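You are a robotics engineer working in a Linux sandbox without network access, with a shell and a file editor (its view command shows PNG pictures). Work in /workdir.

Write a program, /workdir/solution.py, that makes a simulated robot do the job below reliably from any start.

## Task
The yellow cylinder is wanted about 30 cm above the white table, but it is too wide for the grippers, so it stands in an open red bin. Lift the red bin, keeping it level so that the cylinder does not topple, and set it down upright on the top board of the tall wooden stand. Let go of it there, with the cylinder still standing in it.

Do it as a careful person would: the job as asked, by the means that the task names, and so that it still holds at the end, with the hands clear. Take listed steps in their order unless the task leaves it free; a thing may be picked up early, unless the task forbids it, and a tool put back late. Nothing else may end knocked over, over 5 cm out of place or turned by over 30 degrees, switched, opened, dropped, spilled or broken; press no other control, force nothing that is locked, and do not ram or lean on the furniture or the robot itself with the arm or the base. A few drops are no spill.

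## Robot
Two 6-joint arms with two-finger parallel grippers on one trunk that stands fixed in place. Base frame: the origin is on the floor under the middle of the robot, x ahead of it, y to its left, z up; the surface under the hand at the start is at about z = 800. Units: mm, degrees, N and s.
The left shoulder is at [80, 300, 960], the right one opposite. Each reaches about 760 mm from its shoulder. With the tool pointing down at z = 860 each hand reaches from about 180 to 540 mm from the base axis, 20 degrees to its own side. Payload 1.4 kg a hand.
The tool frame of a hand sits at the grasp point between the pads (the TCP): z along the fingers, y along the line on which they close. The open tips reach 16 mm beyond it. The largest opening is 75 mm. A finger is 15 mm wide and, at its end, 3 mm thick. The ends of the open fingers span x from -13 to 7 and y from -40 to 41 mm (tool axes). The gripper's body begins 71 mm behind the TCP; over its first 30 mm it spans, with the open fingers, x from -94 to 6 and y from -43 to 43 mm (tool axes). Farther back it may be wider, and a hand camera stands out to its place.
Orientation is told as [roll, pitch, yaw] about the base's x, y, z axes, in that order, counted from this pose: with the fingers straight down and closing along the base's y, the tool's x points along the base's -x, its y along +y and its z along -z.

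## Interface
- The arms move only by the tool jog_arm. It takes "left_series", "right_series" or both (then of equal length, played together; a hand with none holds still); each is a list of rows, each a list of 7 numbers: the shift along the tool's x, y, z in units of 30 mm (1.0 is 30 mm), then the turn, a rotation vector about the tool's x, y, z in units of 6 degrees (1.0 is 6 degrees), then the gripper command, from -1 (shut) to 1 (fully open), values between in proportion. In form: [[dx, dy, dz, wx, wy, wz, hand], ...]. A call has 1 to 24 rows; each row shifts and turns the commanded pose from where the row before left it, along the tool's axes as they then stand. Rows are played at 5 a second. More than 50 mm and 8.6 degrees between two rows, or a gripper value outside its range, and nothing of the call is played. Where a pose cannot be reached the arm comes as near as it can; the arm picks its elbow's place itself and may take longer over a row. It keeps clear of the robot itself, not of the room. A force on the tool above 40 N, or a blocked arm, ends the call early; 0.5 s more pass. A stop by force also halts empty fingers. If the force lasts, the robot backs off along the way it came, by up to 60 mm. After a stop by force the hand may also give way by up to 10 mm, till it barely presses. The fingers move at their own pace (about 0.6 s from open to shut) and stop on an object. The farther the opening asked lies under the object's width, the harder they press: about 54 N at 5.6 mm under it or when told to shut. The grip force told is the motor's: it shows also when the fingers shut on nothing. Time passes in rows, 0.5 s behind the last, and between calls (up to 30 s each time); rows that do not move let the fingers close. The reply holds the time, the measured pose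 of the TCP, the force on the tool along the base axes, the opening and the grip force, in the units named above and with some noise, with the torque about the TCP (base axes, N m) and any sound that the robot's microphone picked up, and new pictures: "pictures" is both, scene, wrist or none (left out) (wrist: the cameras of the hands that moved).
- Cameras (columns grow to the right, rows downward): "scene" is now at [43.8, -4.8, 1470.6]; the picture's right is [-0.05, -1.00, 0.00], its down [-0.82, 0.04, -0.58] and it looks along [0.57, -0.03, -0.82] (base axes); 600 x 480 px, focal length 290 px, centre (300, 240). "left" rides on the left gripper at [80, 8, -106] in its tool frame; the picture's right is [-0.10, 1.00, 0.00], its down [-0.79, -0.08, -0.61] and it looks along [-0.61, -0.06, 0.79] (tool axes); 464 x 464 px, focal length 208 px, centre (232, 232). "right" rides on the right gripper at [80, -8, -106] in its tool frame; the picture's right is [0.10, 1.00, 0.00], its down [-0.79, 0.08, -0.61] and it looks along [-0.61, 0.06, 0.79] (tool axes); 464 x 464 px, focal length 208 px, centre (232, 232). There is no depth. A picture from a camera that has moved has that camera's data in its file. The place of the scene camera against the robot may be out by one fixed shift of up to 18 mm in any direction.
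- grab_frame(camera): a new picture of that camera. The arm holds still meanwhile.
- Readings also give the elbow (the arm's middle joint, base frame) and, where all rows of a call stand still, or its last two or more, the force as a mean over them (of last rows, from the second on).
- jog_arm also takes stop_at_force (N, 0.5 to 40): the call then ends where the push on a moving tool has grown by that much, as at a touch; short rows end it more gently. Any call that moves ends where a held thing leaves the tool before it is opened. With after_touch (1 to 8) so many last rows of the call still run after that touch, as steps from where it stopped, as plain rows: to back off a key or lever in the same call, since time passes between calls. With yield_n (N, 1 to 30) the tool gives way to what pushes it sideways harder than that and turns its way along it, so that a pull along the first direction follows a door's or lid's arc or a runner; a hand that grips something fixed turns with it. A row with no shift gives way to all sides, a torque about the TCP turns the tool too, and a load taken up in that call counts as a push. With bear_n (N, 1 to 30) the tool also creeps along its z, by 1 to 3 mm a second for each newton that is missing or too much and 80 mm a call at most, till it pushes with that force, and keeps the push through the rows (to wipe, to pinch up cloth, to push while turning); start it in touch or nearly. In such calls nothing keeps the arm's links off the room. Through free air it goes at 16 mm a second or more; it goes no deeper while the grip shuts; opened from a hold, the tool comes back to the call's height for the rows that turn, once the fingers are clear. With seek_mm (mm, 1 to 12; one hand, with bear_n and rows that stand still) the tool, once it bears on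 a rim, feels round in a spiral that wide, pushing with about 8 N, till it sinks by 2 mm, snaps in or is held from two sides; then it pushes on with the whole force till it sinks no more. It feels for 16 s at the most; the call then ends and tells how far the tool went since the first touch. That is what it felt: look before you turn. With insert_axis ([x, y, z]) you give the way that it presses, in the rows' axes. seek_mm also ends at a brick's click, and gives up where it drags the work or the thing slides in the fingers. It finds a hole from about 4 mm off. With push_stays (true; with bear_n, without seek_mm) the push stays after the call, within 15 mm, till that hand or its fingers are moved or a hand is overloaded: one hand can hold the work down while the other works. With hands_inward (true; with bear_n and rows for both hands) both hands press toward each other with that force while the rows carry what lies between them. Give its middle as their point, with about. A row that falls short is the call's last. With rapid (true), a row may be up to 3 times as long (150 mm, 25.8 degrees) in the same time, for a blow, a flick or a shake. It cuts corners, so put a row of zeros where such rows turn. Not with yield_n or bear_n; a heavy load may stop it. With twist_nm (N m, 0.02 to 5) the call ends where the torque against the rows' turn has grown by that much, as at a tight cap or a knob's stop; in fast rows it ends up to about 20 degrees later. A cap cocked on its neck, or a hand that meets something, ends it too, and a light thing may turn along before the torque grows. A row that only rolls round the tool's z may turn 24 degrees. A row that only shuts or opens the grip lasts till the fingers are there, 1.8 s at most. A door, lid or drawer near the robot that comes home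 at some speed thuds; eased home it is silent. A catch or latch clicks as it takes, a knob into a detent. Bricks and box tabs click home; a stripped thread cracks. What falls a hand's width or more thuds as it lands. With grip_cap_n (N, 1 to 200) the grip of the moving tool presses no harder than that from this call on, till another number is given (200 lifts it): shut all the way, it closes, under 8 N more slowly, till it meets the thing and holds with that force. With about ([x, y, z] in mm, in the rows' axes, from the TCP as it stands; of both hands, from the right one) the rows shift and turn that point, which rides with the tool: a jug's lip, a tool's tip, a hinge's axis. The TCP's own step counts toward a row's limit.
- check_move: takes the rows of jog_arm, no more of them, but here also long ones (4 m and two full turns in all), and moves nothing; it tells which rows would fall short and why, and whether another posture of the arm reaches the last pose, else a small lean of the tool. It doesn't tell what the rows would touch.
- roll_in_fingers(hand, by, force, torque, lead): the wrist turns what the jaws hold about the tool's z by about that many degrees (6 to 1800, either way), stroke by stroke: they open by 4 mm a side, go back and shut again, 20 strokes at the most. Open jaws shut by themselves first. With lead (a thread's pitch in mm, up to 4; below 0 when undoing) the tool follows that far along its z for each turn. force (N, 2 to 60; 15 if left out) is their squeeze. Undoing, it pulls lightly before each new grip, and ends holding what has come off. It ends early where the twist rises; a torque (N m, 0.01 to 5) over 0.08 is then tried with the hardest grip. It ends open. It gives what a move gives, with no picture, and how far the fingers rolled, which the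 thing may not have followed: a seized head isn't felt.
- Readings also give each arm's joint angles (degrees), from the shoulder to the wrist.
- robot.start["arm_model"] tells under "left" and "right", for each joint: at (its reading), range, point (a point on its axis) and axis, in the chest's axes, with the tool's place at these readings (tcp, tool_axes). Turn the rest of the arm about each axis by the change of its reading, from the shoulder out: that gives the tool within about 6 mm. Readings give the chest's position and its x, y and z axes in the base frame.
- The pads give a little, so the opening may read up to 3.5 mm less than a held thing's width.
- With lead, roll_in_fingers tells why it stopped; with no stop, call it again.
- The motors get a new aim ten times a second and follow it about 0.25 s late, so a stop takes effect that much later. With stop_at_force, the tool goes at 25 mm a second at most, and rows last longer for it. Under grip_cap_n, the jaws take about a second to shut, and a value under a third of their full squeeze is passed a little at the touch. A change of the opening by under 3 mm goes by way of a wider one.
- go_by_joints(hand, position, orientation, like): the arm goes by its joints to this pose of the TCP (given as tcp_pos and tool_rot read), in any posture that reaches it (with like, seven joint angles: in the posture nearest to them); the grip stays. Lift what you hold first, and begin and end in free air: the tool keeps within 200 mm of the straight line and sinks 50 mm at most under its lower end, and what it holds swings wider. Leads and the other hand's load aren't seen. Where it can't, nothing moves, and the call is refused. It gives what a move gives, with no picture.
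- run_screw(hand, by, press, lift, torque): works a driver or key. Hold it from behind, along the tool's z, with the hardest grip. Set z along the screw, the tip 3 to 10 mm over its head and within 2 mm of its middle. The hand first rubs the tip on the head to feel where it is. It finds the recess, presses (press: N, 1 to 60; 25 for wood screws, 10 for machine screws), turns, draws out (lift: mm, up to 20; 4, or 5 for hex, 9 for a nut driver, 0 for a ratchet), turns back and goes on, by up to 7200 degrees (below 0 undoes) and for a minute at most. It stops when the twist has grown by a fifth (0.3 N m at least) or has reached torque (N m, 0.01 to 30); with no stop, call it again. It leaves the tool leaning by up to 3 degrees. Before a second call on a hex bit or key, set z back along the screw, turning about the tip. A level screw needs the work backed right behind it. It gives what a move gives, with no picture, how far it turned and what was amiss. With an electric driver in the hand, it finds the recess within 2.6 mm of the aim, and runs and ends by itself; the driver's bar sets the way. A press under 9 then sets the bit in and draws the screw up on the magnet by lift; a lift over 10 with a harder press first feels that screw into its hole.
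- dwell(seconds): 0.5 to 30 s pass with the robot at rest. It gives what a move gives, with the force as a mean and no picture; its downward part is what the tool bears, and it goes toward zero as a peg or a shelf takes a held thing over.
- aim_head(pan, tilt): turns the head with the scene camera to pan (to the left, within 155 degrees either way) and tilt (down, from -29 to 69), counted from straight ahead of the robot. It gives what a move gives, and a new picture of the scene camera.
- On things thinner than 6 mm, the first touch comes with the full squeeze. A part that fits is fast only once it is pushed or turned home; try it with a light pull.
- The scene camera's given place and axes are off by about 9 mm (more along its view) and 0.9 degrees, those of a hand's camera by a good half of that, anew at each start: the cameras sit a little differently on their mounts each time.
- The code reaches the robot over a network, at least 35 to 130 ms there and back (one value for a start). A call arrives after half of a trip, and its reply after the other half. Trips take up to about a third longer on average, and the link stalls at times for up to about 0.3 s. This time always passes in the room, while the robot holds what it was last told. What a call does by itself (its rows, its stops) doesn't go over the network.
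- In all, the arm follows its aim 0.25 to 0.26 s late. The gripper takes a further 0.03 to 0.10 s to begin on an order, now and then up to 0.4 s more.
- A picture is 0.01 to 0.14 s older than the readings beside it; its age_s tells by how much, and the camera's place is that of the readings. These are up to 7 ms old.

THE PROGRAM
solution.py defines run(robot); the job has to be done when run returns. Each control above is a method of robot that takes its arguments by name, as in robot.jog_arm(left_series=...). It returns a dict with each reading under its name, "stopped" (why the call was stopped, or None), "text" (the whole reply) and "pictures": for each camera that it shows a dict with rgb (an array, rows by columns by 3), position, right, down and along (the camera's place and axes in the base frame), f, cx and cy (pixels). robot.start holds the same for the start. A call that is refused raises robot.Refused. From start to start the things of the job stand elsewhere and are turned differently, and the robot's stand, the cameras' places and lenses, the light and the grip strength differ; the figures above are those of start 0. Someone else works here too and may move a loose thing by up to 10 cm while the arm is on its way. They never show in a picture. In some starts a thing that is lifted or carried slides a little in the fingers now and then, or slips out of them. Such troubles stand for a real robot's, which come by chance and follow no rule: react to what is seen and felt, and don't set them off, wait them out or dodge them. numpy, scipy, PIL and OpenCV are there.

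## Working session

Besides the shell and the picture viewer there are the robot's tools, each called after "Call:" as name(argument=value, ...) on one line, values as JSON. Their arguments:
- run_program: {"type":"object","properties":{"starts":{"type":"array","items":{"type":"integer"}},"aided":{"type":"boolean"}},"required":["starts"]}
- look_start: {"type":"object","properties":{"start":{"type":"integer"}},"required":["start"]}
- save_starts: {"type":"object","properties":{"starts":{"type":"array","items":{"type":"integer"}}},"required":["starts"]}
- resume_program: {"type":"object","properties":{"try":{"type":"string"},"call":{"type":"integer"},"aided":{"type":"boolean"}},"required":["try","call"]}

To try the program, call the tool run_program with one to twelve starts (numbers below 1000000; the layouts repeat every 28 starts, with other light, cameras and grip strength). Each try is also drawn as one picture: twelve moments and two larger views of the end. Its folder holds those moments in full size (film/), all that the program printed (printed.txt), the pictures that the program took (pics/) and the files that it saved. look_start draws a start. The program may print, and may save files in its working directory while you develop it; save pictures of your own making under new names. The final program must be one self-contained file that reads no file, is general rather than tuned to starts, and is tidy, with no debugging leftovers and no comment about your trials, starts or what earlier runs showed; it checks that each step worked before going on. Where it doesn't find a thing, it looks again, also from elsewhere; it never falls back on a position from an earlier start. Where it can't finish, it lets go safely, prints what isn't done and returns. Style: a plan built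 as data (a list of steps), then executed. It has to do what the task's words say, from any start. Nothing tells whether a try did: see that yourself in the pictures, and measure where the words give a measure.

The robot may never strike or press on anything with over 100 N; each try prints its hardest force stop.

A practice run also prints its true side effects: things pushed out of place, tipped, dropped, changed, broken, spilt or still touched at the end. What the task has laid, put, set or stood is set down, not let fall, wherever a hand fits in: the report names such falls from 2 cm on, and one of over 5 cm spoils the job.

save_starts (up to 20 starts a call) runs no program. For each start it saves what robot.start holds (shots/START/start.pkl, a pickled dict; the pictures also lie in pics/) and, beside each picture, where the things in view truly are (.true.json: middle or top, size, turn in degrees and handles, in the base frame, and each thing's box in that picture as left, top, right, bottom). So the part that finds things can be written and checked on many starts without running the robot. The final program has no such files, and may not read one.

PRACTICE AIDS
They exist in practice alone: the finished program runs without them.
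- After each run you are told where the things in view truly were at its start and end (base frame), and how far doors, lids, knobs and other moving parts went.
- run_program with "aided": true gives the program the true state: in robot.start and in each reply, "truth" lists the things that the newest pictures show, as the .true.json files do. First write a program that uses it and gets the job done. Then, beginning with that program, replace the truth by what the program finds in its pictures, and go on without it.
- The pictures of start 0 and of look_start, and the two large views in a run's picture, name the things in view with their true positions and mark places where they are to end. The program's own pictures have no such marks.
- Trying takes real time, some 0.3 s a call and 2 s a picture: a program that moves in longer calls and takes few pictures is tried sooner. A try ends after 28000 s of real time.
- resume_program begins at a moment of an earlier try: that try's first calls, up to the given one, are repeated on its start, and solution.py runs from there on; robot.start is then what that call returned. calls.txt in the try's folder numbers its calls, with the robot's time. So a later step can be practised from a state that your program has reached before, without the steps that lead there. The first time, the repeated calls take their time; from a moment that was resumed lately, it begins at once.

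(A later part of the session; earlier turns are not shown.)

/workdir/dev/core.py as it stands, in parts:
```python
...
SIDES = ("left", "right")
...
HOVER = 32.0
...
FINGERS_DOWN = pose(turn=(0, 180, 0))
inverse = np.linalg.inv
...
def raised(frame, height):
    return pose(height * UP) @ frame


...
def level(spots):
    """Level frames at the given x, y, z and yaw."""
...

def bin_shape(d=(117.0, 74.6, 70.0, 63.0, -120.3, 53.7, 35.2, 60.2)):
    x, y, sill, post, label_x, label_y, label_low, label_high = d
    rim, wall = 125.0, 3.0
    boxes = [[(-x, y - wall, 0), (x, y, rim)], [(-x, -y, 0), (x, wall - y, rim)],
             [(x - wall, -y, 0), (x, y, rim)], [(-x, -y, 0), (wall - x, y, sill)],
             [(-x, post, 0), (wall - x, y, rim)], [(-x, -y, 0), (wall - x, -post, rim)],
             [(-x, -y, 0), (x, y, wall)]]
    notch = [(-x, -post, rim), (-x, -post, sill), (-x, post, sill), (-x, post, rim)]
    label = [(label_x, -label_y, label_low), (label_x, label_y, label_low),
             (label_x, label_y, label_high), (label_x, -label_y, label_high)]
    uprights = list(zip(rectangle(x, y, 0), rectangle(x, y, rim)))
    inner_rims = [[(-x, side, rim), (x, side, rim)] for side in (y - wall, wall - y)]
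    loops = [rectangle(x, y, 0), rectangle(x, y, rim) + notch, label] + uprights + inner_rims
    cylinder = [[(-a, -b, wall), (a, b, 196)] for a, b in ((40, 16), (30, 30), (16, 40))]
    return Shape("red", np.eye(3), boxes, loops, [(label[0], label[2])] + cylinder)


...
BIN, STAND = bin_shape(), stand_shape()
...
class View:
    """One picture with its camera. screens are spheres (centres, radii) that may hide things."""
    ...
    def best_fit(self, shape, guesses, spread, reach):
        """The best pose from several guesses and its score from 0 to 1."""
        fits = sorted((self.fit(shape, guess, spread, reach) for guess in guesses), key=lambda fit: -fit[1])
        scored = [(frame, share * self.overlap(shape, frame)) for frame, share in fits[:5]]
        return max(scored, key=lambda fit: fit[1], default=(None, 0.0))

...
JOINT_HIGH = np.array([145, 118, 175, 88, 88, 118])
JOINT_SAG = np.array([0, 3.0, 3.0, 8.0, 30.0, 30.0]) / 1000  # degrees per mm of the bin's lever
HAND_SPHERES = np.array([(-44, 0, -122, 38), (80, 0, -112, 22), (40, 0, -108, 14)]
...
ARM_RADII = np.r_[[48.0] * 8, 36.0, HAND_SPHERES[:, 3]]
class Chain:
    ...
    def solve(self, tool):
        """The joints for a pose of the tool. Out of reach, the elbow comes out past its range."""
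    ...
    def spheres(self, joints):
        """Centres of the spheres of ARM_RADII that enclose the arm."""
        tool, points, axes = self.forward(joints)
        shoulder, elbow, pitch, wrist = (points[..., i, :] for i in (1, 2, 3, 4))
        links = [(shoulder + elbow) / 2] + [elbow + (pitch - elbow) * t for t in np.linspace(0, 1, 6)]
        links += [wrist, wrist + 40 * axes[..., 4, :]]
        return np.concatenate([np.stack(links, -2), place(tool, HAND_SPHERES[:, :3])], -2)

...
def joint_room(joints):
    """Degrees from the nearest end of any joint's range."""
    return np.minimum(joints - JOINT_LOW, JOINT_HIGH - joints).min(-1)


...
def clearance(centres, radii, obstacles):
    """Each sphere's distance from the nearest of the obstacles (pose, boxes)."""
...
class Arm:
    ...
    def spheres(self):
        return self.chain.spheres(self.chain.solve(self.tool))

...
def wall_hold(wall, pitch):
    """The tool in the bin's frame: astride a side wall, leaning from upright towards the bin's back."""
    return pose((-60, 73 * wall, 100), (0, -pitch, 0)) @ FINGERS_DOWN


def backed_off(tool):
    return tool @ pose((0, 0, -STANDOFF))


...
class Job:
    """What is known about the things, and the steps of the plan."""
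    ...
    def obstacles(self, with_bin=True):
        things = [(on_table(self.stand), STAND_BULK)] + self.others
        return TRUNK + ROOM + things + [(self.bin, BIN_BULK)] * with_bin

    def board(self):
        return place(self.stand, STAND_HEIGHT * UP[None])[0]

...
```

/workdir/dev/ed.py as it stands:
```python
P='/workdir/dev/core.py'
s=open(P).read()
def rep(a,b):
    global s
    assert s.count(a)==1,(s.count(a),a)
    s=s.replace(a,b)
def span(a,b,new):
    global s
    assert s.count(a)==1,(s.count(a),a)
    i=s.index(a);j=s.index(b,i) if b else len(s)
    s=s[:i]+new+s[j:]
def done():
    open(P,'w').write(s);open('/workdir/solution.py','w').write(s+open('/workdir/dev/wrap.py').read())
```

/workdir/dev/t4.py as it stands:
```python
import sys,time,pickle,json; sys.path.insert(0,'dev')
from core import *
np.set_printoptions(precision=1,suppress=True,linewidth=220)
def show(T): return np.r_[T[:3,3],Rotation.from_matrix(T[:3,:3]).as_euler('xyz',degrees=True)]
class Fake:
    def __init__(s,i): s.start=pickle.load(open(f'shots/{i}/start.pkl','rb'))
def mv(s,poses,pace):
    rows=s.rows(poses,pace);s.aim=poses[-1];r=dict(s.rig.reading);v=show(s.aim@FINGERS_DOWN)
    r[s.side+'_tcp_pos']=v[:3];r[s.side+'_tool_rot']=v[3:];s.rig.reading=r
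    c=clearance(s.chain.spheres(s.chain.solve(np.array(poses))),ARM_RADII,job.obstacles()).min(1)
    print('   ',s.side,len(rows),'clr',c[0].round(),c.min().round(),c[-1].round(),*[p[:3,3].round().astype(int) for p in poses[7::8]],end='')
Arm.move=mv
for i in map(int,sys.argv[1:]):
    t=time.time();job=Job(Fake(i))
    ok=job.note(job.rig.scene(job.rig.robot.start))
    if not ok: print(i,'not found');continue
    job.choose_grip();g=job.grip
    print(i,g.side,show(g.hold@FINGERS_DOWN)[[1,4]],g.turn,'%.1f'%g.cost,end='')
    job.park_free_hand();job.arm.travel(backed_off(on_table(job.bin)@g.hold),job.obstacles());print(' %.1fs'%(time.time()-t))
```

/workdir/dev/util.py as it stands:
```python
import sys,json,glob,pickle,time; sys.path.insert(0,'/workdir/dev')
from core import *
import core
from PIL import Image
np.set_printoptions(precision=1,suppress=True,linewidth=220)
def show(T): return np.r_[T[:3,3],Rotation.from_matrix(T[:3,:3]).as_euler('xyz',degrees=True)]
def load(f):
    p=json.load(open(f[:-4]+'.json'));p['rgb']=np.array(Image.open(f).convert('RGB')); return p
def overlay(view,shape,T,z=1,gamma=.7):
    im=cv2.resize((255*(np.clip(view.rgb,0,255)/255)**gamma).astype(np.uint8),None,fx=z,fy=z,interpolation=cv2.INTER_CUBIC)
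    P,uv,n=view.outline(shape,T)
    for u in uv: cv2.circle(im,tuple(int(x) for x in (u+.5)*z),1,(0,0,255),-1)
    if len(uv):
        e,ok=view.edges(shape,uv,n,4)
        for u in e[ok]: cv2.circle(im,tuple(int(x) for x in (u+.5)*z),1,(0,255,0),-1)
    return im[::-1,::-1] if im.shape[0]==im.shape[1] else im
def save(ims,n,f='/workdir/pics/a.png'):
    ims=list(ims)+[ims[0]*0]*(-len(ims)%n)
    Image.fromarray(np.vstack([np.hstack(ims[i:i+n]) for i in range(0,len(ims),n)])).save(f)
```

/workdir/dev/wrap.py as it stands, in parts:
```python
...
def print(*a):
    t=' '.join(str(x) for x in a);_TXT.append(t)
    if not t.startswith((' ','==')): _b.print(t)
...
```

```bash
cd /workdir; cat runs/006_start0/log.txt | cut -c1-260; ls runs/006_start0; cat runs/006_start0/printed.txt | tail -20
```

```text
calls.txt
film
film.png
log.pkl
pics
printed.txt
solution.py
   mv t 49.3 right aim [ 472.2 -276.3 1291.    27.1  -76.2  -29.6] err [ -1.2  -2.8 -53.5  -2.4  10.8   0. ] F [0.0, -0.3, -8.6] gap 2.8 54.1 q [ 5. -5. 69. 39. -7.  8.]
     fit wrist red [ 533.2 -208.6 1142.9    1.7   -2.8   -4. ] 0.67
   hold [-52.4 -71.8  99.5   3.4 -64.2  -3.2]
     fit scene red [ 540.2 -203.5 1133.6   -0.5    0.5   -4.2] 0.56
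   LOAD bin [ 540.2 -203.5 1133.6   -0.5    0.5   -4.2] drift [ -6.3   4.9 -39.5  -1.7   9.   -0.7] TRUE [('parts', [521.0, -211.0, 1189.0], -5.0, 1, [1124.0, 1254.0]), ('yello', [522.0, -211.0, 1227.0], -5.0, 1, [1130.0, 1323.0])]
== set the bin down t 49.3 cpu 10.6
   mv t 53.0 right aim [ 474.8 -276.8 1232.4   12.5  -72.7  -14.9] err [ -5.1  -1.2 -23.3  -0.6   5.   -0.1] F [2.0, -1.1, 1.4] gap 2.8 53.9 q [ 5. -9. 83. 33. -7.  6.]
     fit wrist red [ 532.9 -207.4 1114.7    1.4   -3.7   -3.4] 0.68
   hold [-52.7 -71.7  99.9   3.1 -64.3  -3. ]
     fit scene red [ 544.5 -203.1 1104.4    0.1   -1.1   -3.7] 0.52
   LOAD bin [ 544.5 -203.1 1104.4    0.1   -1.1   -3.7] drift [ -1.4   2.  -40.2  -1.8   7.8  -0.6] TRUE [('parts', [520.0, -210.0, 1163.0], -4.0, 0, [1100.0, 1225.0]), ('yello', [520.0, -210.0, 1200.0], -4.0, 0, [1104.0, 1296.0])]
   mv t 55.5 right aim [ 469.7 -278.  1206.1    7.4  -67.9  -10.3] err [-0.6 -0.3  2.  -0.1 -0.1  0. ] F [1.2, 0.1, 2.5] gap 2.8 54.0 q [ 5. -9. 85. 36. -7.  6.]
== let go t 55.5 cpu 10.8
   mv t 58.7 right aim [ 469.7 -278.  1206.1    7.4  -67.9  -10.3] err [-0.3 -0.5  2.3 -0.  -0.2 -0. ] F [-0.3, -0.4, -0.7] gap 42.3 0.1 q [ 5. -9. 85. 36. -7.  6.]
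   mv t 61.8 right aim [ 377.  -274.2 1251.4    7.4  -67.9  -10.3] err [ 2.6  0.4 -2.8 -0.3  0.3  0.3] F [-0.2, -1.5, -1.8] gap 42.3 0.0 q [  9. -20.  80.  52. -11.   7.]
== take the hand away t 61.8 cpu 10.8
   mv t 66.7 right aim [ 216.5 -373.1 1016.     0.   -15.   -25. ] err [ 1.6  0.6  2.6  0.  -1.1  0.3] F [0.1, 1.5, 2.0] gap 42.3 0.0 q [-25. -25. 115.  75.   0.   0.]
== check the result t 66.7 cpu 12.1
     fit scene red [ 541.7 -202.9 1105.9   -0.1   -0.6   -3.4] 0.56
Done.cat: runs/006_start0/log.txt: No such file or directory
```

```bash
cd /workdir; cat runs/006_start0/printed.txt | head -70 | cut -c1-280; cat runs/006_start0/calls.txt | head -60 | cut -c1-150
```

```text
== find the bin and the stand t 0.0 cpu 0.3
     fit scene red [464.9 105.9 802.2   0.1  -0.    1. ] 0.52
     fit scene wood [ 539.6 -197.5  805.2    0.2   -0.4    0.9] 0.78
     fit scene red [466.4 103.3 801.4   0.2  -0.1   1.1] 0.54
     fit scene wood [ 541.5 -200.7  805.8   -0.    -0.4    1.1] 0.78
== choose a hand and a grip t 1.9 cpu 1.7
   GRIP right [-60. -73. 100.   0. -62.   0.] -5.0 0.6
== park the free hand t 1.9 cpu 1.8
   mv t 7.6 left aim [ 146.4  449.5 1016.    -0.   -15.    60. ] err [ 0.3 -3.  -2.5 -1.   0.3 -0.6] F [0.1, -0.3, -0.9] gap 75.0 0.0 q [ 60. -25. 115.  75.   0.   0.]
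== bring the hand before the bin t 7.6 cpu 2.9
   mv t 14.1 right aim [319.5  27.5 946.9   0.  -62.    1.1] err [-0.1  1.   4.8  0.9  0.3  0.1] F [1.1, -0.3, 0.6] gap 42.9 0.1 q [ 68.  12. 114.  17. -54.  47.]
     fit scene red [467.4 103.6 799.9   0.1  -0.    1.1] 0.37
     fit scene wood [ 541.1 -200.7  805.5   -0.    -0.3    1.1] 0.82
== put the fingers astride the wall t 14.1 cpu 4.7
     fit wrist red [455.6  96.6 800.8   1.3   1.2  -0.8] 0.67
   hold [-138.4  -66.4  149.6   -0.9  -62.9    2.8]
   mv t 16.3 right aim [309.4  21.1 944.4   0.8 -61.1  -1.6] err [ 0.1  0.4 -1.2  0.   0.3  0.3] F [0.8, -0.5, -0.6] gap 42.9 0.1 q [ 69.  11. 114.  22. -55.  53.]
     fit wrist red [456.6  97.5 799.8   2.    1.5  -0. ] 0.65
   hold [-150.8  -71.1  142.1   -3.3  -62.3    2.5]
   mv t 19.2 right aim [399.3  20.1 900.4   4.  -60.8  -3.9] err [-3.6 -2.4  1.9 -0.  -0.  -0.3] F [-2.7, -2.2, 0.7] gap 42.9 0.0 q [ 56.  22. 114.  -2. -46.  37.]
     fit wrist red [460.6  93.9 802.1   1.9   1.6   0.3] 0.76
   hold [-68.  -72.5 100.9   0.1 -62.5  -1. ]
   mv t 20.4 right aim [407.3  19.7 899.3   3.9 -60.3  -2.9] err [-2.7 -1.5  1.4 -0.2 -0.  -0.2] F [-3.0, -4.5, -1.8] gap 42.9 0.1 q [ 54.  22. 114.  -3. -44.  35.]
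     fit wrist red [460.2  95.4 800.4   2.    2.7  -0. ] 0.68
   hold [-60.2 -73.8 100.2  -0.6 -63.    1. ]
== grip the wall t 20.4 cpu 5.1
   mv t 23.1 right aim [407.3  19.7 899.3   3.9 -60.3  -2.9] err [-1.6  0.4  2.8  0.7 -0.2 -0.3] F [-3.1, -2.0, 0.2] gap 2.8 53.6 q [ 54.  22. 114.  -3. -44.  35.]
     fit wrist red [460.3  95.1 800.    1.8   2.9   0.5] 0.63
   hold [-60.3 -71.4 101.5   1.8 -63.4  -1.7]
     fit scene red [466.5 105.4 801.7   0.4   0.3   1.5] 0.52
   LOAD bin [466.5 105.4 801.7   0.4   0.3   1.5] drift [ 5.2 11.6  5.4 -0.7 -2.8  0.8] TRUE [('parts', [451.0, 92.0, 863.0], 0.0, 0, [800.0, 926.0]), ('yello', [451.0, 93.0, 901.0], 0.0, 0, [804.0, 997.0])]
== lift the bin and level it t 23.1 cpu 5.3
   mv t 26.1 right aim [416.6  27.2 958.7  14.3 -63.7 -14.5] err [-14.5 -12.3 -40.5  -6.4   5.9   1.9] F [0.7, -1.4, -7.7] gap 2.8 54.4 q [ 55.  18. 109.   2. -46.  37.]
     fit wrist red [453.7  84.3 811.2  -1.2   4.7   0.1] 0.61
   hold [-60.2 -71.5 100.9   2.2 -63.2  -2.1]
     fit scene red [458.6  92.7 811.2  -2.9   2.3   1.5] 0.40
   LOAD bin [458.6  92.7 811.2  -2.9   2.3   1.5] drift [ -2.8  -0.9 -17.5  -3.4  -0.4   0.9] TRUE [('parts', [445.0, 84.0, 871.0], 0.0, 5, [799.0, 943.0]), ('yello', [447.0, 86.0, 909.0], 0.0, 5, [808.0, 1009.0])]
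   mv t 28.0 right aim [419.8  35.  976.7  23.2 -64.8 -22.7] err [-16.  -15.6 -49.5  -8.9   7.    2.2] F [-0.7, -3.4, -7.8] gap 2.8 53.8 q [ 55.  16. 108.   0. -47.  37.]
     fit wrist red [457.3  90.7 822.4  -0.2   3.3   0.4] 0.65
   hold [-60.  -71.3 101.1   1.9 -63.   -2. ]
     fit scene red [463.3  97.5 821.3  -2.4   0.9   1.4] 0.41
   LOAD bin [463.3  97.5 821.3  -2.4   0.9   1.4] drift [ -6.   -8.9 -30.   -5.9   0.7   0.6] TRUE [('parts', [449.0, 88.0, 882.0], 0.0, 3, [813.0, 951.0]), ('yello', [449.0, 90.0, 920.0], 0.0, 3, [821.0, 1019.0])]
   mv t 29.6 right aim [421.3  39.1 985.8  29.9 -64.5 -28.6] err [-14.1 -15.9 -45.8  -9.5   6.4   2.1] F [1.9, 2.4, -6.1] gap 2.8 53.5 q [ 55.  16. 108.  -1. -46.  38.]
     fit wrist red [463.8  97.8 839.5   1.8   1.7   0.5] 0.65
   hold [-60.1 -71.  101.1   2.3 -62.9  -2.3]
     fit scene red [468.6 105.7 838.2  -0.4  -0.8   1.4] 0.45
   LOAD bin [468.6 105.7 838.2  -0.4  -0.8   1.4] drift [ -4.2  -8.  -25.4  -6.2   0.1   0.5] TRUE [('parts', [453.0, 94.0, 898.0], 0.0, 1, [833.0, 963.0]), ('yello', [452.0, 94.0, 936.0], 0.0, 1, [838.0, 1033.0])]
== carry the bin over the board t 29.6 cpu 6.0
   mv t 35.1 right aim [ 419.8    7.3 1078.2   30.2  -64.2  -25.4] err [-13.2  -9.2 -48.6  -8.3   6.2   1.5] F [1.3, 1.1, -6.0] gap 2.8 53.8 q [ 51.   5. 100.  14. -40.  33.]
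     fit wrist red [458.6  77.8 931.8   3.4   1.8   3.1] 0.62
   hold [-59.3 -70.9 100.4   2.6 -62.5  -2.6]
     fit scene red [462.9  87.3 929.2   1.   -0.5   3.7] 0.50
   LOAD bin [462.9  87.3 929.2   1.   -0.5   3.7] drift [ -5.8  -0.3 -27.2  -5.    0.1  -0.2] TRUE [('parts', [447.0, 74.0, 989.0], 3.0, 1, [926.0, 1053.0]), ('yello', [447.0, 73.0, 1027.0], 3.0, 1, [930.0, 1123.0])]
   mv t 37.7 right aim [ 422.2  -33.3 1175.6   27.2  -65.3  -16.8] err [ -9.2  -6.  -47.8  -8.1   6.9   1.2] F [0.2, 0.1, -10.5] gap 2.8 53.6 q [ 45.  -0.  84.  31. -30.  25.]
     fit wrist red [ 449.7   43.  1030.3    2.5    2.7    8.6] 0.63
   hold [-53.1 -71.7  98.4   3.2 -62.3  -2.9]
     fit scene red [ 452.9   51.  1018.9   -0.7    4.5    9.3] 0.53
   LOAD bin [ 452.9   51.  1018.9   -0.7    4.5    9.3] drift [ -8.7  -0.5 -35.7  -6.2   4.6   0.5] TRUE [('parts', [441.0, 40.0, 1078.0], 8.0, 6, [1004.0, 1152.0]), ('yello', [445.0, 41.0, 1115.0], 9.0, 6, [1016.0, 1215.0])]
   mv t 40.6 right aim [ 425.8 -105.1 1279.8   32.1  -70.2  -17.3] err [ -7.7  -4.7 -42.2  -6.3   6.9   0.3] F [-3.7, -0.7, -10.5] gap 2.8 54.2 q [ 33.  -2.  64.  45. -15.  16.]
     fit wrist red [ 457.3  -20.2 1148.1    4.3   -2.8   12.4] 0.65
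   hold [-53.  -71.9  97.9   3.1 -62.1  -3. ]
     fit scene red [ 460.9  -12.9 1138.4    2.2   -0.4   13. ] 0.47
   LOAD bin [ 460.9  -12.9 1138.4    2.2   -0.4   13. ] drift [-10.9   1.  -27.9  -4.    5.   -0. ] TRUE [('parts', [445.0, -26.0, 1195.0], 12.0, 2, [1128.0, 1262.0]), ('yello', [446.0, -27.0, 1233.0], 12.0, 2, [1135.0, 1331.0])]
   mv t 43.1 right aim [ 448.5 -180.7 1292.3   25.1  -70.7  -16.1] err [ -5.   -2.6 -43.4  -5.    8.9   0.3] F [2.4, 2.0, 0.2] gap 2.8 54.1 q [19. -1. 58. 50. -9. 11.]
     fit wrist red [ 487.9 -100.8 1155.6    2.9   -1.     7.1] 0.68
   hold [-52.7 -71.6  98.    3.  -61.9  -2.8]
     fit scene red [ 495.6  -95.4 1145.1    0.4    1.4    7.4] 0.51
   LOAD bin [ 495.6  -95.4 1145.1    0.4    1.4    7.4] drift [ -7.9   2.9 -32.4  -3.8   6.6   0.1] TRUE [('parts', [477.0, -104.0, 1203.0], 7.0, 3, [1133.0, 1272.0]), ('yello', [479.0, -105.0, 1240.0], 7.0, 3, [1142.0, 1338.0])]
   mv t 45.8 right aim [ 476.3 -273.9 1284.    28.   -71.2  -30. ] err [-10.3  -2.3 -39.3  -2.7   8.9   0.2] F [-0.2, 1.1, -2.1] gap 2.8 54.1 q [ 4. -1. 63. 45. -5. 11.]
     fit wrist red [ 525.  -202.2 1155.3    3.9   -2.3   -4.2] 0.65
1 1.9 s aim_head
2 7.6 s jog_arm
3 14.1 s jog_arm
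4 14.1 s grab_frame
5 14.8 s grab_frame
6 16.3 s jog_arm
7 16.3 s grab_frame
8 19.2 s jog_arm
9 19.2 s grab_frame
10 20.4 s jog_arm
11 20.5 s grab_frame
12 23.1 s jog_arm
13 23.1 s grab_frame
14 23.2 s grab_frame
15 26.1 s jog_arm
16 26.2 s grab_frame
17 26.3 s grab_frame
18 28.0 s jog_arm
19 28.0 s grab_frame
20 28.1 s grab_frame
21 29.6 s jog_arm
22 29.7 s grab_frame
23 29.8 s grab_frame
24 35.1 s jog_arm
25 35.1 s grab_frame
26 35.2 s grab_frame
27 37.7 s jog_arm
28 37.8 s grab_frame
29 37.9 s grab_frame
30 40.6 s jog_arm
31 40.6 s grab_frame
32 40.8 s grab_frame
33 43.1 s jog_arm
34 43.1 s grab_frame
35 43.2 s grab_frame
36 45.8 s jog_arm
37 45.8 s grab_frame
38 45.9 s grab_frame
39 47.7 s jog_arm
40 47.7 s grab_frame
41 47.8 s grab_frame
42 49.3 s jog_arm
43 49.4 s grab_frame
44 49.5 s grab_frame
45 53.0 s jog_arm
46 53.0 s grab_frame
47 53.2 s grab_frame
48 55.5 s jog_arm
49 58.7 s jog_arm
50 61.8 s jog_arm
51 66.7 s jog_arm
52 66.7 s grab_frame
```

View /workdir/runs/006_start0/film.png

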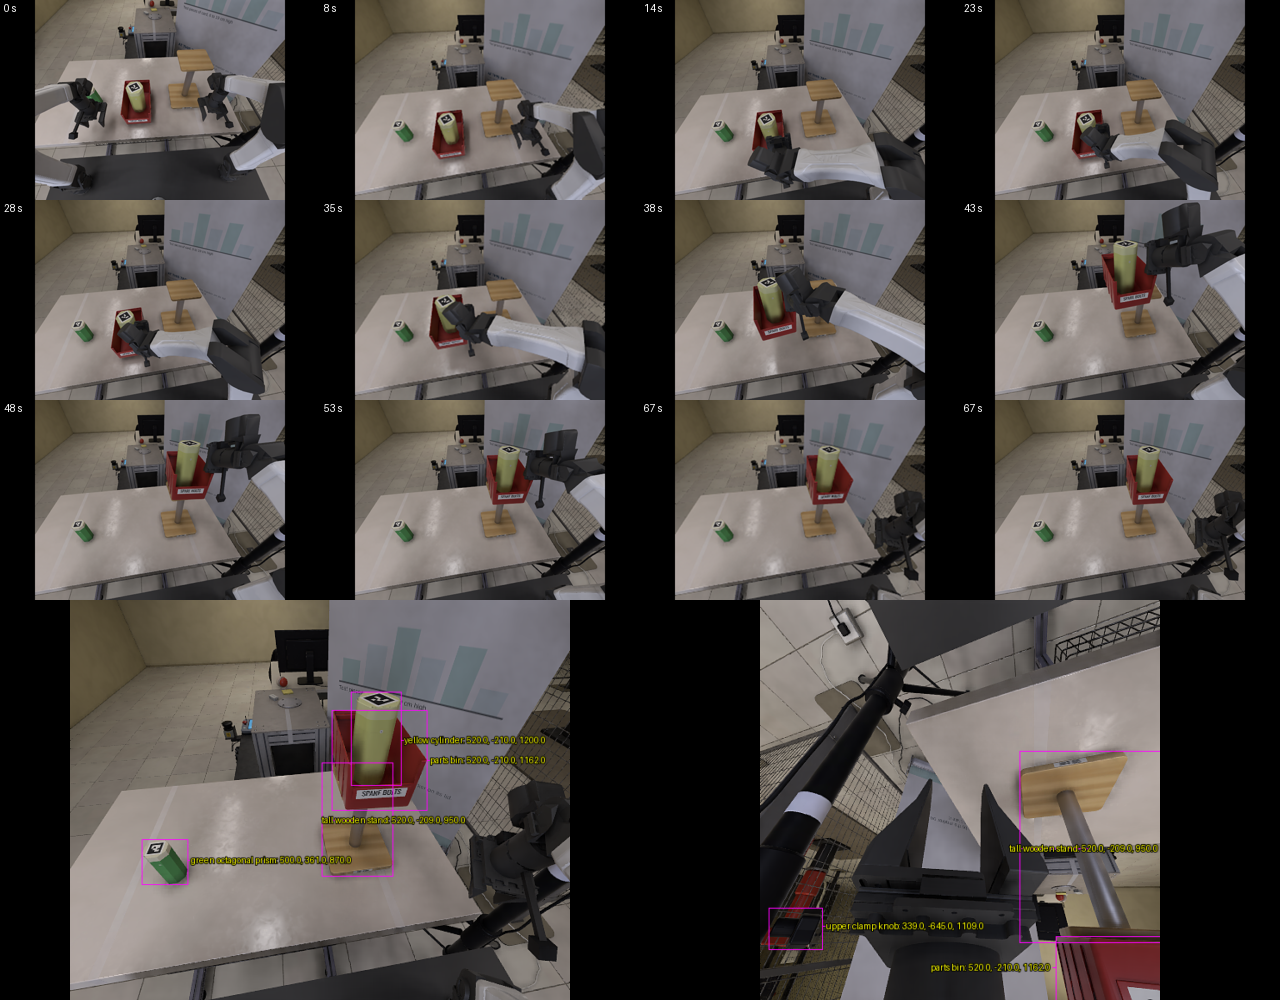

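```bash
cd /workdir/dev; python - <<'E'
from ed import *
rep('''def bin_shape(d=(117.0, 74.6, 70.0, 63.0, -120.3, 53.7, 35.2, 60.2)):
    x, y, sill, post, label_x, label_y, label_low, label_high = d
    rim, wall = 125.0, 3.0
''','''def bin_shape():
    x, y, rim, wall, sill, post = 117.3, 75.0, 125.0, 3.0, 68.7, 62.7
''')
rep('''    label = [(label_x, -label_y, label_low), (label_x, label_y, label_low),
             (label_x, label_y, label_high), (label_x, -label_y, label_high)]
''','''    label = [(-122.4, -53.1, 36.2), (-122.4, 53.1, 36.2), (-122.4, 53.1, 60.6), (-122.4, -53.1, 60.6)]
''')
rep('[0, 3.0, 3.0, 8.0, 30.0, 30.0]','[0, 4.4, 3.5, 26.0, 26.0, 23.0]')
done()
E
ls ../runs/006_start0/pics | grep png | tr '\n' ' '
cat > t7.py <<'E'
from util import *
fs=sorted(glob.glob('/workdir/runs/006_start0/pics/*right.png'))
hold=wall_hold(-1,62)
ims=[]
for f in fs[4:]:
    p=load(f);v=View(p)
    # tool from camera
    C=np.eye(4);C[:3,:3]=v.axes.T;C[:3,3]=v.eye
    M=np.eye(4);M[:3,:3]=Rotation.from_matrix(np.array([[0.10, 1.00, 0.00],[-0.79, 0.08, -0.61],[-0.61, 0.06, 0.79]]).T).as_matrix();M[:3,3]=[80,-8,-106]
    tool=C@inverse(M)
    fr,sc=v.best_fit(BIN,[tool@inverse(hold)],(8,8,8,4,4,4),40)
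    hold=inverse(fr)@tool
    print(f[-14:],show(hold@FINGERS_DOWN),'%.2f'%sc, show(fr))
    ims.append(overlay(v,BIN,fr))
save(ims[:12],4)
E
python t7.py
```

```text
000_left.png 000_right.png 000_scene.png 001_scene.png 006_scene.png 007_right.png 009_right.png 012_right.png 014_right.png 016_right.png 017_scene.png 019_right.png 020_scene.png 022_right.png 023_scene.png 025_right.png 026_scene.png 029_right.png 030_scene.png 032_right.png 033_scene.png 035_right.png 036_scene.png 038_right.png 039_scene.png 041_right.png 042_scene.png 044_right.png 045_scene.png 047_right.png 048_scene.png 050_right.png 051_scene.png 058_scene.png /014_right.png [-59.1 -72.9  98.9  -0.4 -61.5   0.7] 0.75 [461.1  95.2 804.    2.1   1.2   0.1]
/016_right.png [-58.2 -71.7  99.4   2.5 -61.8  -2. ] 0.85 [461.4  95.4 803.8   1.6   1.2   0.2]
/019_right.png [-58.3 -71.7  99.4   3.2 -61.8  -2.7] 0.88 [454.7  84.5 814.5  -1.6   3.2  -0. ]
/022_right.png [-58.3 -71.7  99.5   3.3 -61.8  -2.9] 0.84 [458.2  90.9 825.2  -0.7   2.1   0.1]
/025_right.png [-58.3 -71.8  99.5   3.3 -61.8  -2.9] 0.85 [464.6  98.2 842.1   1.4   0.5   0.2]
/029_right.png [-58.3 -71.7  99.5   3.4 -61.8  -2.9] 0.85 [459.3  78.1 933.5   3.2   1.1   2.8]
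/032_right.png [-58.4 -71.8 103.    3.8 -65.7  -3.3] 0.88 [ 448.1   43.9 1022.7    2.6    6.1    8.6]
/035_right.png [-58.6 -71.9 103.2   3.9 -65.8  -3.5] 0.88 [ 456.4  -19.  1139.8    4.4    0.9   12.6]
/038_right.png [-58.6 -71.9 103.1   3.9 -65.8  -3.5] 0.89 [ 486.7  -99.7 1147.     2.8    2.8    7.2]
/041_right.png [-58.7 -71.9 105.2   4.1 -68.2  -3.7] 0.93 [ 523.1 -200.2 1142.     4.1    3.7   -3.9]
/044_right.png [-58.7 -71.9 105.2   4.1 -68.2  -3.7] 0.93 [ 534.5 -203.7 1128.5    3.     2.4   -4. ]
/047_right.png [-58.8 -71.9 105.2   4.1 -68.2  -3.6] 0.91 [ 532.5 -207.5 1134.     1.8    1.1   -4.1]
/050_right.png [-58.7 -71.9 105.2   3.7 -68.1  -3.3] 0.90 [ 532.4 -206.3 1106.2    1.6    0.1   -3.5]
```

```bash
cd /workdir; (python dev/t4.py 0 1 3 4 5 6 7 8 9 10 11 12 13 > /tmp/a.txt 2>&1 &) ; python dev/t4.py 14 15 16 17 18 19 20 21 22 23 24 25 26 > /tmp/b.txt 2>&1; sleep 5; cat /tmp/a.txt /tmp/b.txt | cut -c1-260
```

```text
0 right [-73. -62.] -5.0 0.5    left 16 clr 64.0 64.0 122.0 [298 301 971] [241 366 995] [ 182  416 1011] [ 146  449 1016]    right 24 clr 41.0 21.0 21.0 [ 302 -307  964] [ 321 -221 1011] [296  19 973] [319  31 947] 3.6s
1 right [-73. -68.] 0.0 0.8    left 17 clr 37.0 37.0 122.0 [388 305 954] [336 330 987] [ 215  413 1008] [ 146  450 1016]    right 33 clr 24.0 19.0 19.0 [ 403 -298  936] [ 354 -306 1000] [ 319   15 1011] [345  60 937] 3.3s
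3 left [ 73. -71.] -5.0 2.0    right 13 clr 76.0 76.0 122.0 [ 395 -300  952] [ 357 -311  979] [ 252 -353 1005] [ 216 -373 1016]    left 21 clr 76.0 19.0 19.0 [182 593 925] [225 556 981] [321 440 965] [356 441 933] 3.5s
4 right [-73. -74.] -5.0 1.9    left 19 clr 80.0 80.0 122.0 [392 299 962] [325 348 989] [ 215  402 1002] [ 146  449 1016]    right 24 clr 31.0 20.0 20.0 [ 389 -305  959] [ 399 -143 1030] [357  -5 972] [406  11 928] 3.6s
5 right [ 73. -59.] 0.0 0.3    left 18 clr 54.0 54.0 122.0 [389 305 959] [323 352 991] [ 212  407 1003] [ 146  450 1016]    right 25 clr 28.0 22.0 22.0 [ 304 -295  934] [ 308 -253 1015] [273 -35 995] [304 -22 952] 3.7s
6 right [-73. -68.] -5.0 0.9    left 17 clr 79.0 79.0 122.0 [392 305 965] [306 348 996] [ 198  418 1005] [ 146  450 1016]    right 24 clr 77.0 18.0 18.0 [ 306 -301  980] [ 334 -126  993] [322 -33 966] [362 -13 937] 3.2s
7 right [-73. -71.] 0.0 1.6    left 19 clr 20.0 20.0 122.0 [291 301 926] [275 316 981] [ 221  394 1009] [ 146  450 1016]    right 29 clr 65.0 19.0 19.0 [ 377 -295  991] [ 354 -184  995] [330 117 984] [344 141 933] 3.1s
8 right [-73. -65.] 5.0 3.2    left 20 clr -5.0 -5.0 122.0 [264 313 925] [255 330 974] [ 200  393 1019] [ 146  449 1016]    right 29 clr 83.0 13.0 13.0 [ 369 -295 1013] [ 318 -190 1000] [287 146 977] [315 164 942] 3.3s
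9 right [-73. -71.] 5.0 1.6    left 15 clr 36.0 36.0 122.0 [299 297 946] [270 327 987] [ 203  410 1006] [ 146  449 1016]    right 24 clr 78.0 21.0 21.0 [ 388 -292  970] [ 365  -65 1002] [322 132 964] [374 155 933] 3.1s
10 right [-73. -77.] -5.0 2.8    left 19 clr 79.0 79.0 122.0 [390 302 961] [320 352 991] [ 218  406 1003] [ 146  449 1016]    right 25 clr 60.0 21.0 21.0 [ 400 -296  970] [ 426 -196  999] [384 -12 987] [432  14 922] 3.1s
11 right [-73. -77.] 0.0 2.6    left 18 clr 3.0 3.0 122.0 [370 311 916] [334 327 999] [ 224  397 1024] [ 146  449 1016]    right 26 clr 77.0 21.0 21.0 [ 395 -294  974] [ 402  -48 1010] [371 141 985] [408 160 922] 3.4s
12 right [ 73. -62.] 5.0 1.3    left 16 clr 77.0 77.0 122.0 [299 296 966] [255 355 993] [ 190  417 1008] [ 146  450 1016]    right 23 clr 38.0 13.0 13.0 [ 297 -310  972] [ 308 -191 1012] [277  15 975] [319  14 947] 3.4s
13 left [ 73. -65.] -10.0 6.8    right 13 clr 77.0 77.0 123.0 [ 390 -299  956] [ 344 -313  988] [ 253 -359 1002] [ 217 -373 1016]    left 20 clr 74.0 11.0 11.0 [167 579 920] [221 458 975] [275 403 977] [306 401 942] 3.1s
14 right [-73. -59.] 5.0 0.4    left 16 clr 51.0 51.0 122.0 [388 300 964] [314 330 995] [ 226  392 1008] [ 146  449 1016]    right 47 clr 7.0 7.0 31.0 [ 409 -324  974] [ 245 -394 1027] [ 280  -71 1049] [265  45 952] 3.1s
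15 right [-73. -71.] -10.0 1.5    left 16 clr 79.0 79.0 122.0 [390 301 956] [330 335 987] [ 217  413 1009] [ 146  449 1016]    right 20 clr 26.0 18.0 18.0 [ 381 -303  936] [ 398 -241 1009] [335 -84 963] [389 -59 933] 3.1s
16 right [-73. -62.] 5.0 1.1    left 19 clr -5.0 -5.0 122.0 [273 312 915] [253 317 980] [ 180  416 1013] [ 146  450 1016]    right 28 clr 62.0 24.0 24.0 [ 365 -302 1004] [ 320 -238  989] [284 122 971] [313 136 947] 3.1s
17 right [-73. -71.] 0.0 1.5    left 19 clr 42.0 42.0 122.0 [392 302 958] [337 336 991] [ 232  390 1004] [ 146  450 1016]    right 29 clr 26.0 19.0 19.0 [ 387 -301  928] [ 405 -294  998] [333  35 992] [390  51 933] 3.3s
18 right [-73. -68.] -5.0 1.0    left 18 clr 50.0 50.0 122.0 [388 306 961] [325 350 988] [ 227  402 1001] [ 146  449 1016]    right 27 clr 26.0 24.0 24.0 [ 400 -300  931] [ 396 -285  997] [323   6 993] [377  48 937] 3.4s
19 right [-73. -65.] 0.0 0.6    left 17 clr 57.0 57.0 122.0 [392 297 953] [344 323 986] [ 219  410 1008] [ 146  449 1016]    right 26 clr 56.0 20.0 20.0 [ 306 -294  977] [ 336 -115  996] [321  19 970] [350  35 942] 3.3s
20 right [-73. -62.] 5.0 2.3    left 20 clr -26.0 -26.0 122.0 [243 329 929] [200 340 953] [152 420 993] [ 146  450 1016]    right 36 clr 84.0 17.0 17.0 [ 350 -308 1015] [ 265 -203 1008] [257 157 970] [290 171 947] 3.3s
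21 right [-73. -68.] -5.0 1.1    left 20 clr 79.0 79.0 122.0 [391 301 961] [320 353 996] [ 218  406 1004] [ 146  450 1016]    right 23 clr 14.0 14.0 20.0 [ 398 -296  900] [ 395 -274 1003] [308 -80 986] [380 -49 937] 3.1s
22 right [ 73. -65.] 5.0 0.7    left 18 clr 21.0 21.0 122.0 [387 301 928] [348 318 986] [ 225  413 1010] [ 146  450 1016]    right 22 clr 65.0 20.0 20.0 [ 308 -302  982] [ 336  -97 1002] [325  30 972] [349  36 942] 3.2s
23 left [ 73. -71.] -10.0 3.6    right 12 clr 77.0 77.0 122.0 [ 389 -300  956] [ 328 -321  987] [ 253 -353 1004] [ 217 -373 1016]    left 23 clr 80.0 18.0 18.0 [179 611 932] [266 510 992] [311 424 971] [348 431 933] 3.3s
24 right [-73. -71.] -5.0 1.2    left 17 clr 58.0 58.0 122.0 [391 301 956] [325 339 991] [ 212  415 1010] [ 146  450 1016]    right 20 clr 38.0 23.0 23.0 [ 396 -298  961] [ 412 -188  994] [381 -64 974] [402 -51 933] 3.4s
25 right [ 73. -71.] 5.0 1.2    left 19 clr 56.0 56.0 122.0 [391 302 961] [317 355 995] [ 217  407 1003] [ 147  450 1016]    right 29 clr 27.0 21.0 21.0 [ 396 -299  936] [ 400 -250 1002] [343  55 976] [394  70 933] 3.4s
26 right [-73. -62.] 5.0 2.3    left 15 clr 63.0 63.0 122.0 [285 371 958] [258 382 985] [ 194  429 1005] [ 146  450 1016]    right 36 clr 43.0 21.0 21.0 [ 318 -329 1024] [ 262 -253 1026] [226 104 985] [250 105 947] 3.1s
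```

```bash
cd /workdir; cat > dev/t8.py <<'E'
from util import *
class Fake:
    def __init__(s,i): s.start=pickle.load(open(f'/workdir/shots/{i}/start.pkl','rb'))
job=Job(Fake(2))
x,y=map(float,sys.argv[1:3])
job.bin=level([x,y,800,0]);job.stand=level([x+70,y-300,800,0]);job.others=[(level([x+50,y+270,800,0]),[[(-35,-35,0),(35,35,145)]])]
source=job.bin;target=job.board();obstacles=job.obstacles(False)
turns=np.arange(-45,46,15.)
ends = level([np.r_[target, turn] for turn in turns])
for side,wall,pitch in product(SIDES,(1,-1),range(40,75,5)):
    hold, chain = wall_hold(wall, pitch), job.rig.arms[side].chain
    out=[]
    for name,T in (('src',source@hold),('srcB',backed_off(source@hold))):
        q=chain.solve(T);c=clearance(chain.spheres(q),ARM_RADII,obstacles)
        out+=[name,q.round(),'room',joint_room(q).round(),'clr',c.min().round(),c.argmin()]
    holds=ends@hold
    q=chain.solve(np.stack([holds,raised(holds,HOVER),backed_off(holds)]))
    print(side,wall,pitch,*out,'END',joint_room(q).min(0).round())
E
cd dev; python t8.py 339 130
```

```text
left 1 40 src [-34. -29. 150.  24.  21. -27.] room 25.0 clr 28.0 10 srcB [-50. -42. 136.  57.  29. -42.] room 31.0 clr 92.0 15 END [ -48.  -48.  -58.  -76. -101. -129. -160.]
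left 1 45 src [-36. -33. 154.  20.  25. -27.] room 21.0 clr 17.0 10 srcB [-57. -46. 140.  57.  37. -48.] room 31.0 clr 84.0 15 END [ -38.  -36.  -46.  -67.  -95. -127. -161.]
left 1 50 src [-39. -36. 158.  15.  29. -27.] room 17.0 clr 5.0 10 srcB [-66. -48. 144.  58.  44. -55.] room 30.0 clr 69.0 10 END [ -27.  -26.  -35.  -58.  -90. -125. -161.]
left 1 55 src [-42. -39. 162.  10.  33. -27.] room 13.0 clr -7.0 10 srcB [-75. -48. 147.  61.  52. -64.] room 27.0 clr 50.0 10 END [ -17.  -16.  -24.  -50.  -86. -123. -161.]
left 1 60 src [-45. -42. 166.   5.  38. -26.] room 9.0 clr -19.0 10 srcB [-84. -46. 150.  65.  59. -77.] room 23.0 clr 31.0 10 END [  -7.   -7.  -14.  -43.  -86. -123. -160.]
left 1 65 src [-48. -44. 170.  -2.  42. -25.] room 5.0 clr -31.0 10 srcB [-92. -39. 152.  72.  65. -95.] room 16.0 clr 11.0 10 END [  16.   18.   -5.  -38.  -88. -126. -159.]
left 1 70 src [-51. -44. 175. -10.  47. -23.] room 0.0 clr -35.0 10 srcB [ -99.  -29.  154.   79.   68. -115.] room 3.0 clr -9.0 10 END [  37.   37.   22.  -31.  -91. -130. -162.]
left -1 40 src [-59.   1. 127.  29.  33. -52.] room 48.0 clr 28.0 10 srcB [-71.  -7. 115.  57.  38. -66.] room 31.0 clr 36.0 10 END [ -59.  -77. -102. -133. -166. -310. -337.]
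left -1 45 src [-61.  -1. 130.  25.  38. -52.] room 45.0 clr 17.0 10 srcB [-76.  -8. 119.  55.  43. -70.] room 33.0 clr 28.0 10 END [ -48.  -64.  -90. -124. -161. -311. -341.]
left -1 50 src [-64.  -1. 133.  20.  43. -52.] room 42.0 clr 5.0 10 srcB [-80.  -8. 122.  54.  49. -74.] room 34.0 clr 22.0 10 END [ -37.  -54.  -79. -115. -156. -312. -345.]
left -1 55 src [-66.  -2. 136.  15.  48. -52.] room 39.0 clr -7.0 10 srcB [-84.  -7. 124.  54.  55. -79.] room 33.0 clr 15.0 7 END [ -27.  -44.  -67. -107. -151. -313. -349.]
left -1 60 src [-68.  -2. 139.  10.  53. -51.] room 35.0 clr -19.0 10 srcB [-87.  -5. 127.  54.  60. -85.] room 28.0 clr 1.0 7 END [ -17.  -33.  -57.  -98. -147. -315. -354.]
left -1 65 src [-70.  -1. 142.   3.  59. -50.] room 29.0 clr -31.0 10 srcB [-91.  -2. 128.  55.  65. -92.] room 23.0 clr -12.0 6 END [  -7.  -23.  -48.  -89. -142. -317. -358.]
left -1 70 src [-72.   0. 146.  -6.  63. -47.] room 25.0 clr -35.0 10 srcB [ -94.    3.  129.   58.   70. -101.] room 17.0 clr -29.0 6 END [  16.  -14.  -37.  -80. -139. -318. -363.]
right 1 40 src [ 74.  67.  21.  78. -38.  69.] room 8.0 clr 28.0 10 srcB [ 81.  68.   3. 101. -39.  78.] room -13.0 clr 25.0 1 END [-89. -73. -58. -45. -36. -33. -37.]
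right 1 45 src [ 75.  62.  34.  70. -43.  69.] room 18.0 clr 17.0 10 srcB [ 83.  67.   7.  99. -45.  80.] room -11.0 clr 15.0 1 END [-90. -72. -54. -40. -29. -25. -31.]
right 1 50 src [ 77.  59.  42.  64. -48.  70.] room 24.0 clr 5.0 10 srcB [ 85.  67.  10.  97. -50.  82.] room -9.0 clr 5.0 1 END [-91. -71. -51. -34. -14.  -5. -15.]
right 1 55 src [ 78.  57.  47.  59. -53.  69.] room 29.0 clr -7.0 10 srcB [ 87.  68.  12.  96. -55.  85.] room -8.0 clr -4.0 1 END [-92. -70. -48. -29.  -2.   5.  -5.]
right 1 60 src [ 79.  56.  52.  54. -58.  69.] room 30.0 clr -19.0 10 srcB [ 89.  65.  22.  91. -60.  88.] room -3.0 clr -11.0 2 END [-95. -71. -46. -12.   7.  14.   2.]
right 1 65 src [ 80.  55.  57.  48. -63.  68.] room 25.0 clr -31.0 10 srcB [ 90.  64.  29.  88. -65.  91.] room -0.0 clr -20.0 2 END [-98. -73. -44.  -3.  15.  22.   8.]
right 1 70 src [ 81.  54.  61.  42. -68.  66.] room 20.0 clr -35.0 10 srcB [ 92.  65.  30.  89. -70.  95.] room -1.0 clr -28.0 2 END [-102.  -76.  -43.    4.   24.   30.   13.]
right -1 40 src [ 68.  23.  98.  41. -36.  62.] room 47.0 clr 28.0 10 srcB [ 77.  18.  87.  64. -39.  73.] room 24.0 clr 36.0 10 END [-82. -65. -47. -35. -33. -38. -48.]
right -1 45 src [ 70.  22. 102.  37. -41.  62.] room 47.0 clr 17.0 10 srcB [ 80.  17.  91.  62. -44.  76.] room 26.0 clr 28.0 10 END [-84. -65. -44. -28. -25. -31. -43.]
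right -1 50 src [ 71.  22. 104.  33. -47.  62.] room 41.0 clr 5.0 10 srcB [ 83.  17.  94.  60. -49.  79.] room 28.0 clr 16.0 4 END [-86. -66. -41. -10.  -6. -25. -38.]
right -1 55 src [ 73.  21. 107.  29. -52.  62.] room 36.0 clr -7.0 10 srcB [ 86.  18.  97.  59. -55.  83.] room 29.0 clr 4.0 5 END [-88. -68. -29.  -0.   5.  -6. -34.]
right -1 60 src [ 75.  21. 110.  24. -57.  61.] room 31.0 clr -19.0 10 srcB [ 88.  20.  99.  59. -60.  87.] room 28.0 clr -9.0 5 END [-91. -71. -25.   8.  13.   3. -22.]
right -1 65 src [ 76.  22. 113.  18. -62.  60.] room 26.0 clr -31.0 10 srcB [ 91.  22. 100.  59. -65.  91.] room 23.0 clr -21.0 5 END [-94. -70. -25.  15.  22.  12. -12.]
right -1 70 src [ 78.  22. 116.  11. -67.  57.] room 21.0 clr -35.0 10 srcB [ 93.  25. 100.  61. -70.  97.] room 18.0 clr -32.0 5 END [-96. -68. -27.  22.  29.  20.  -4.]
```

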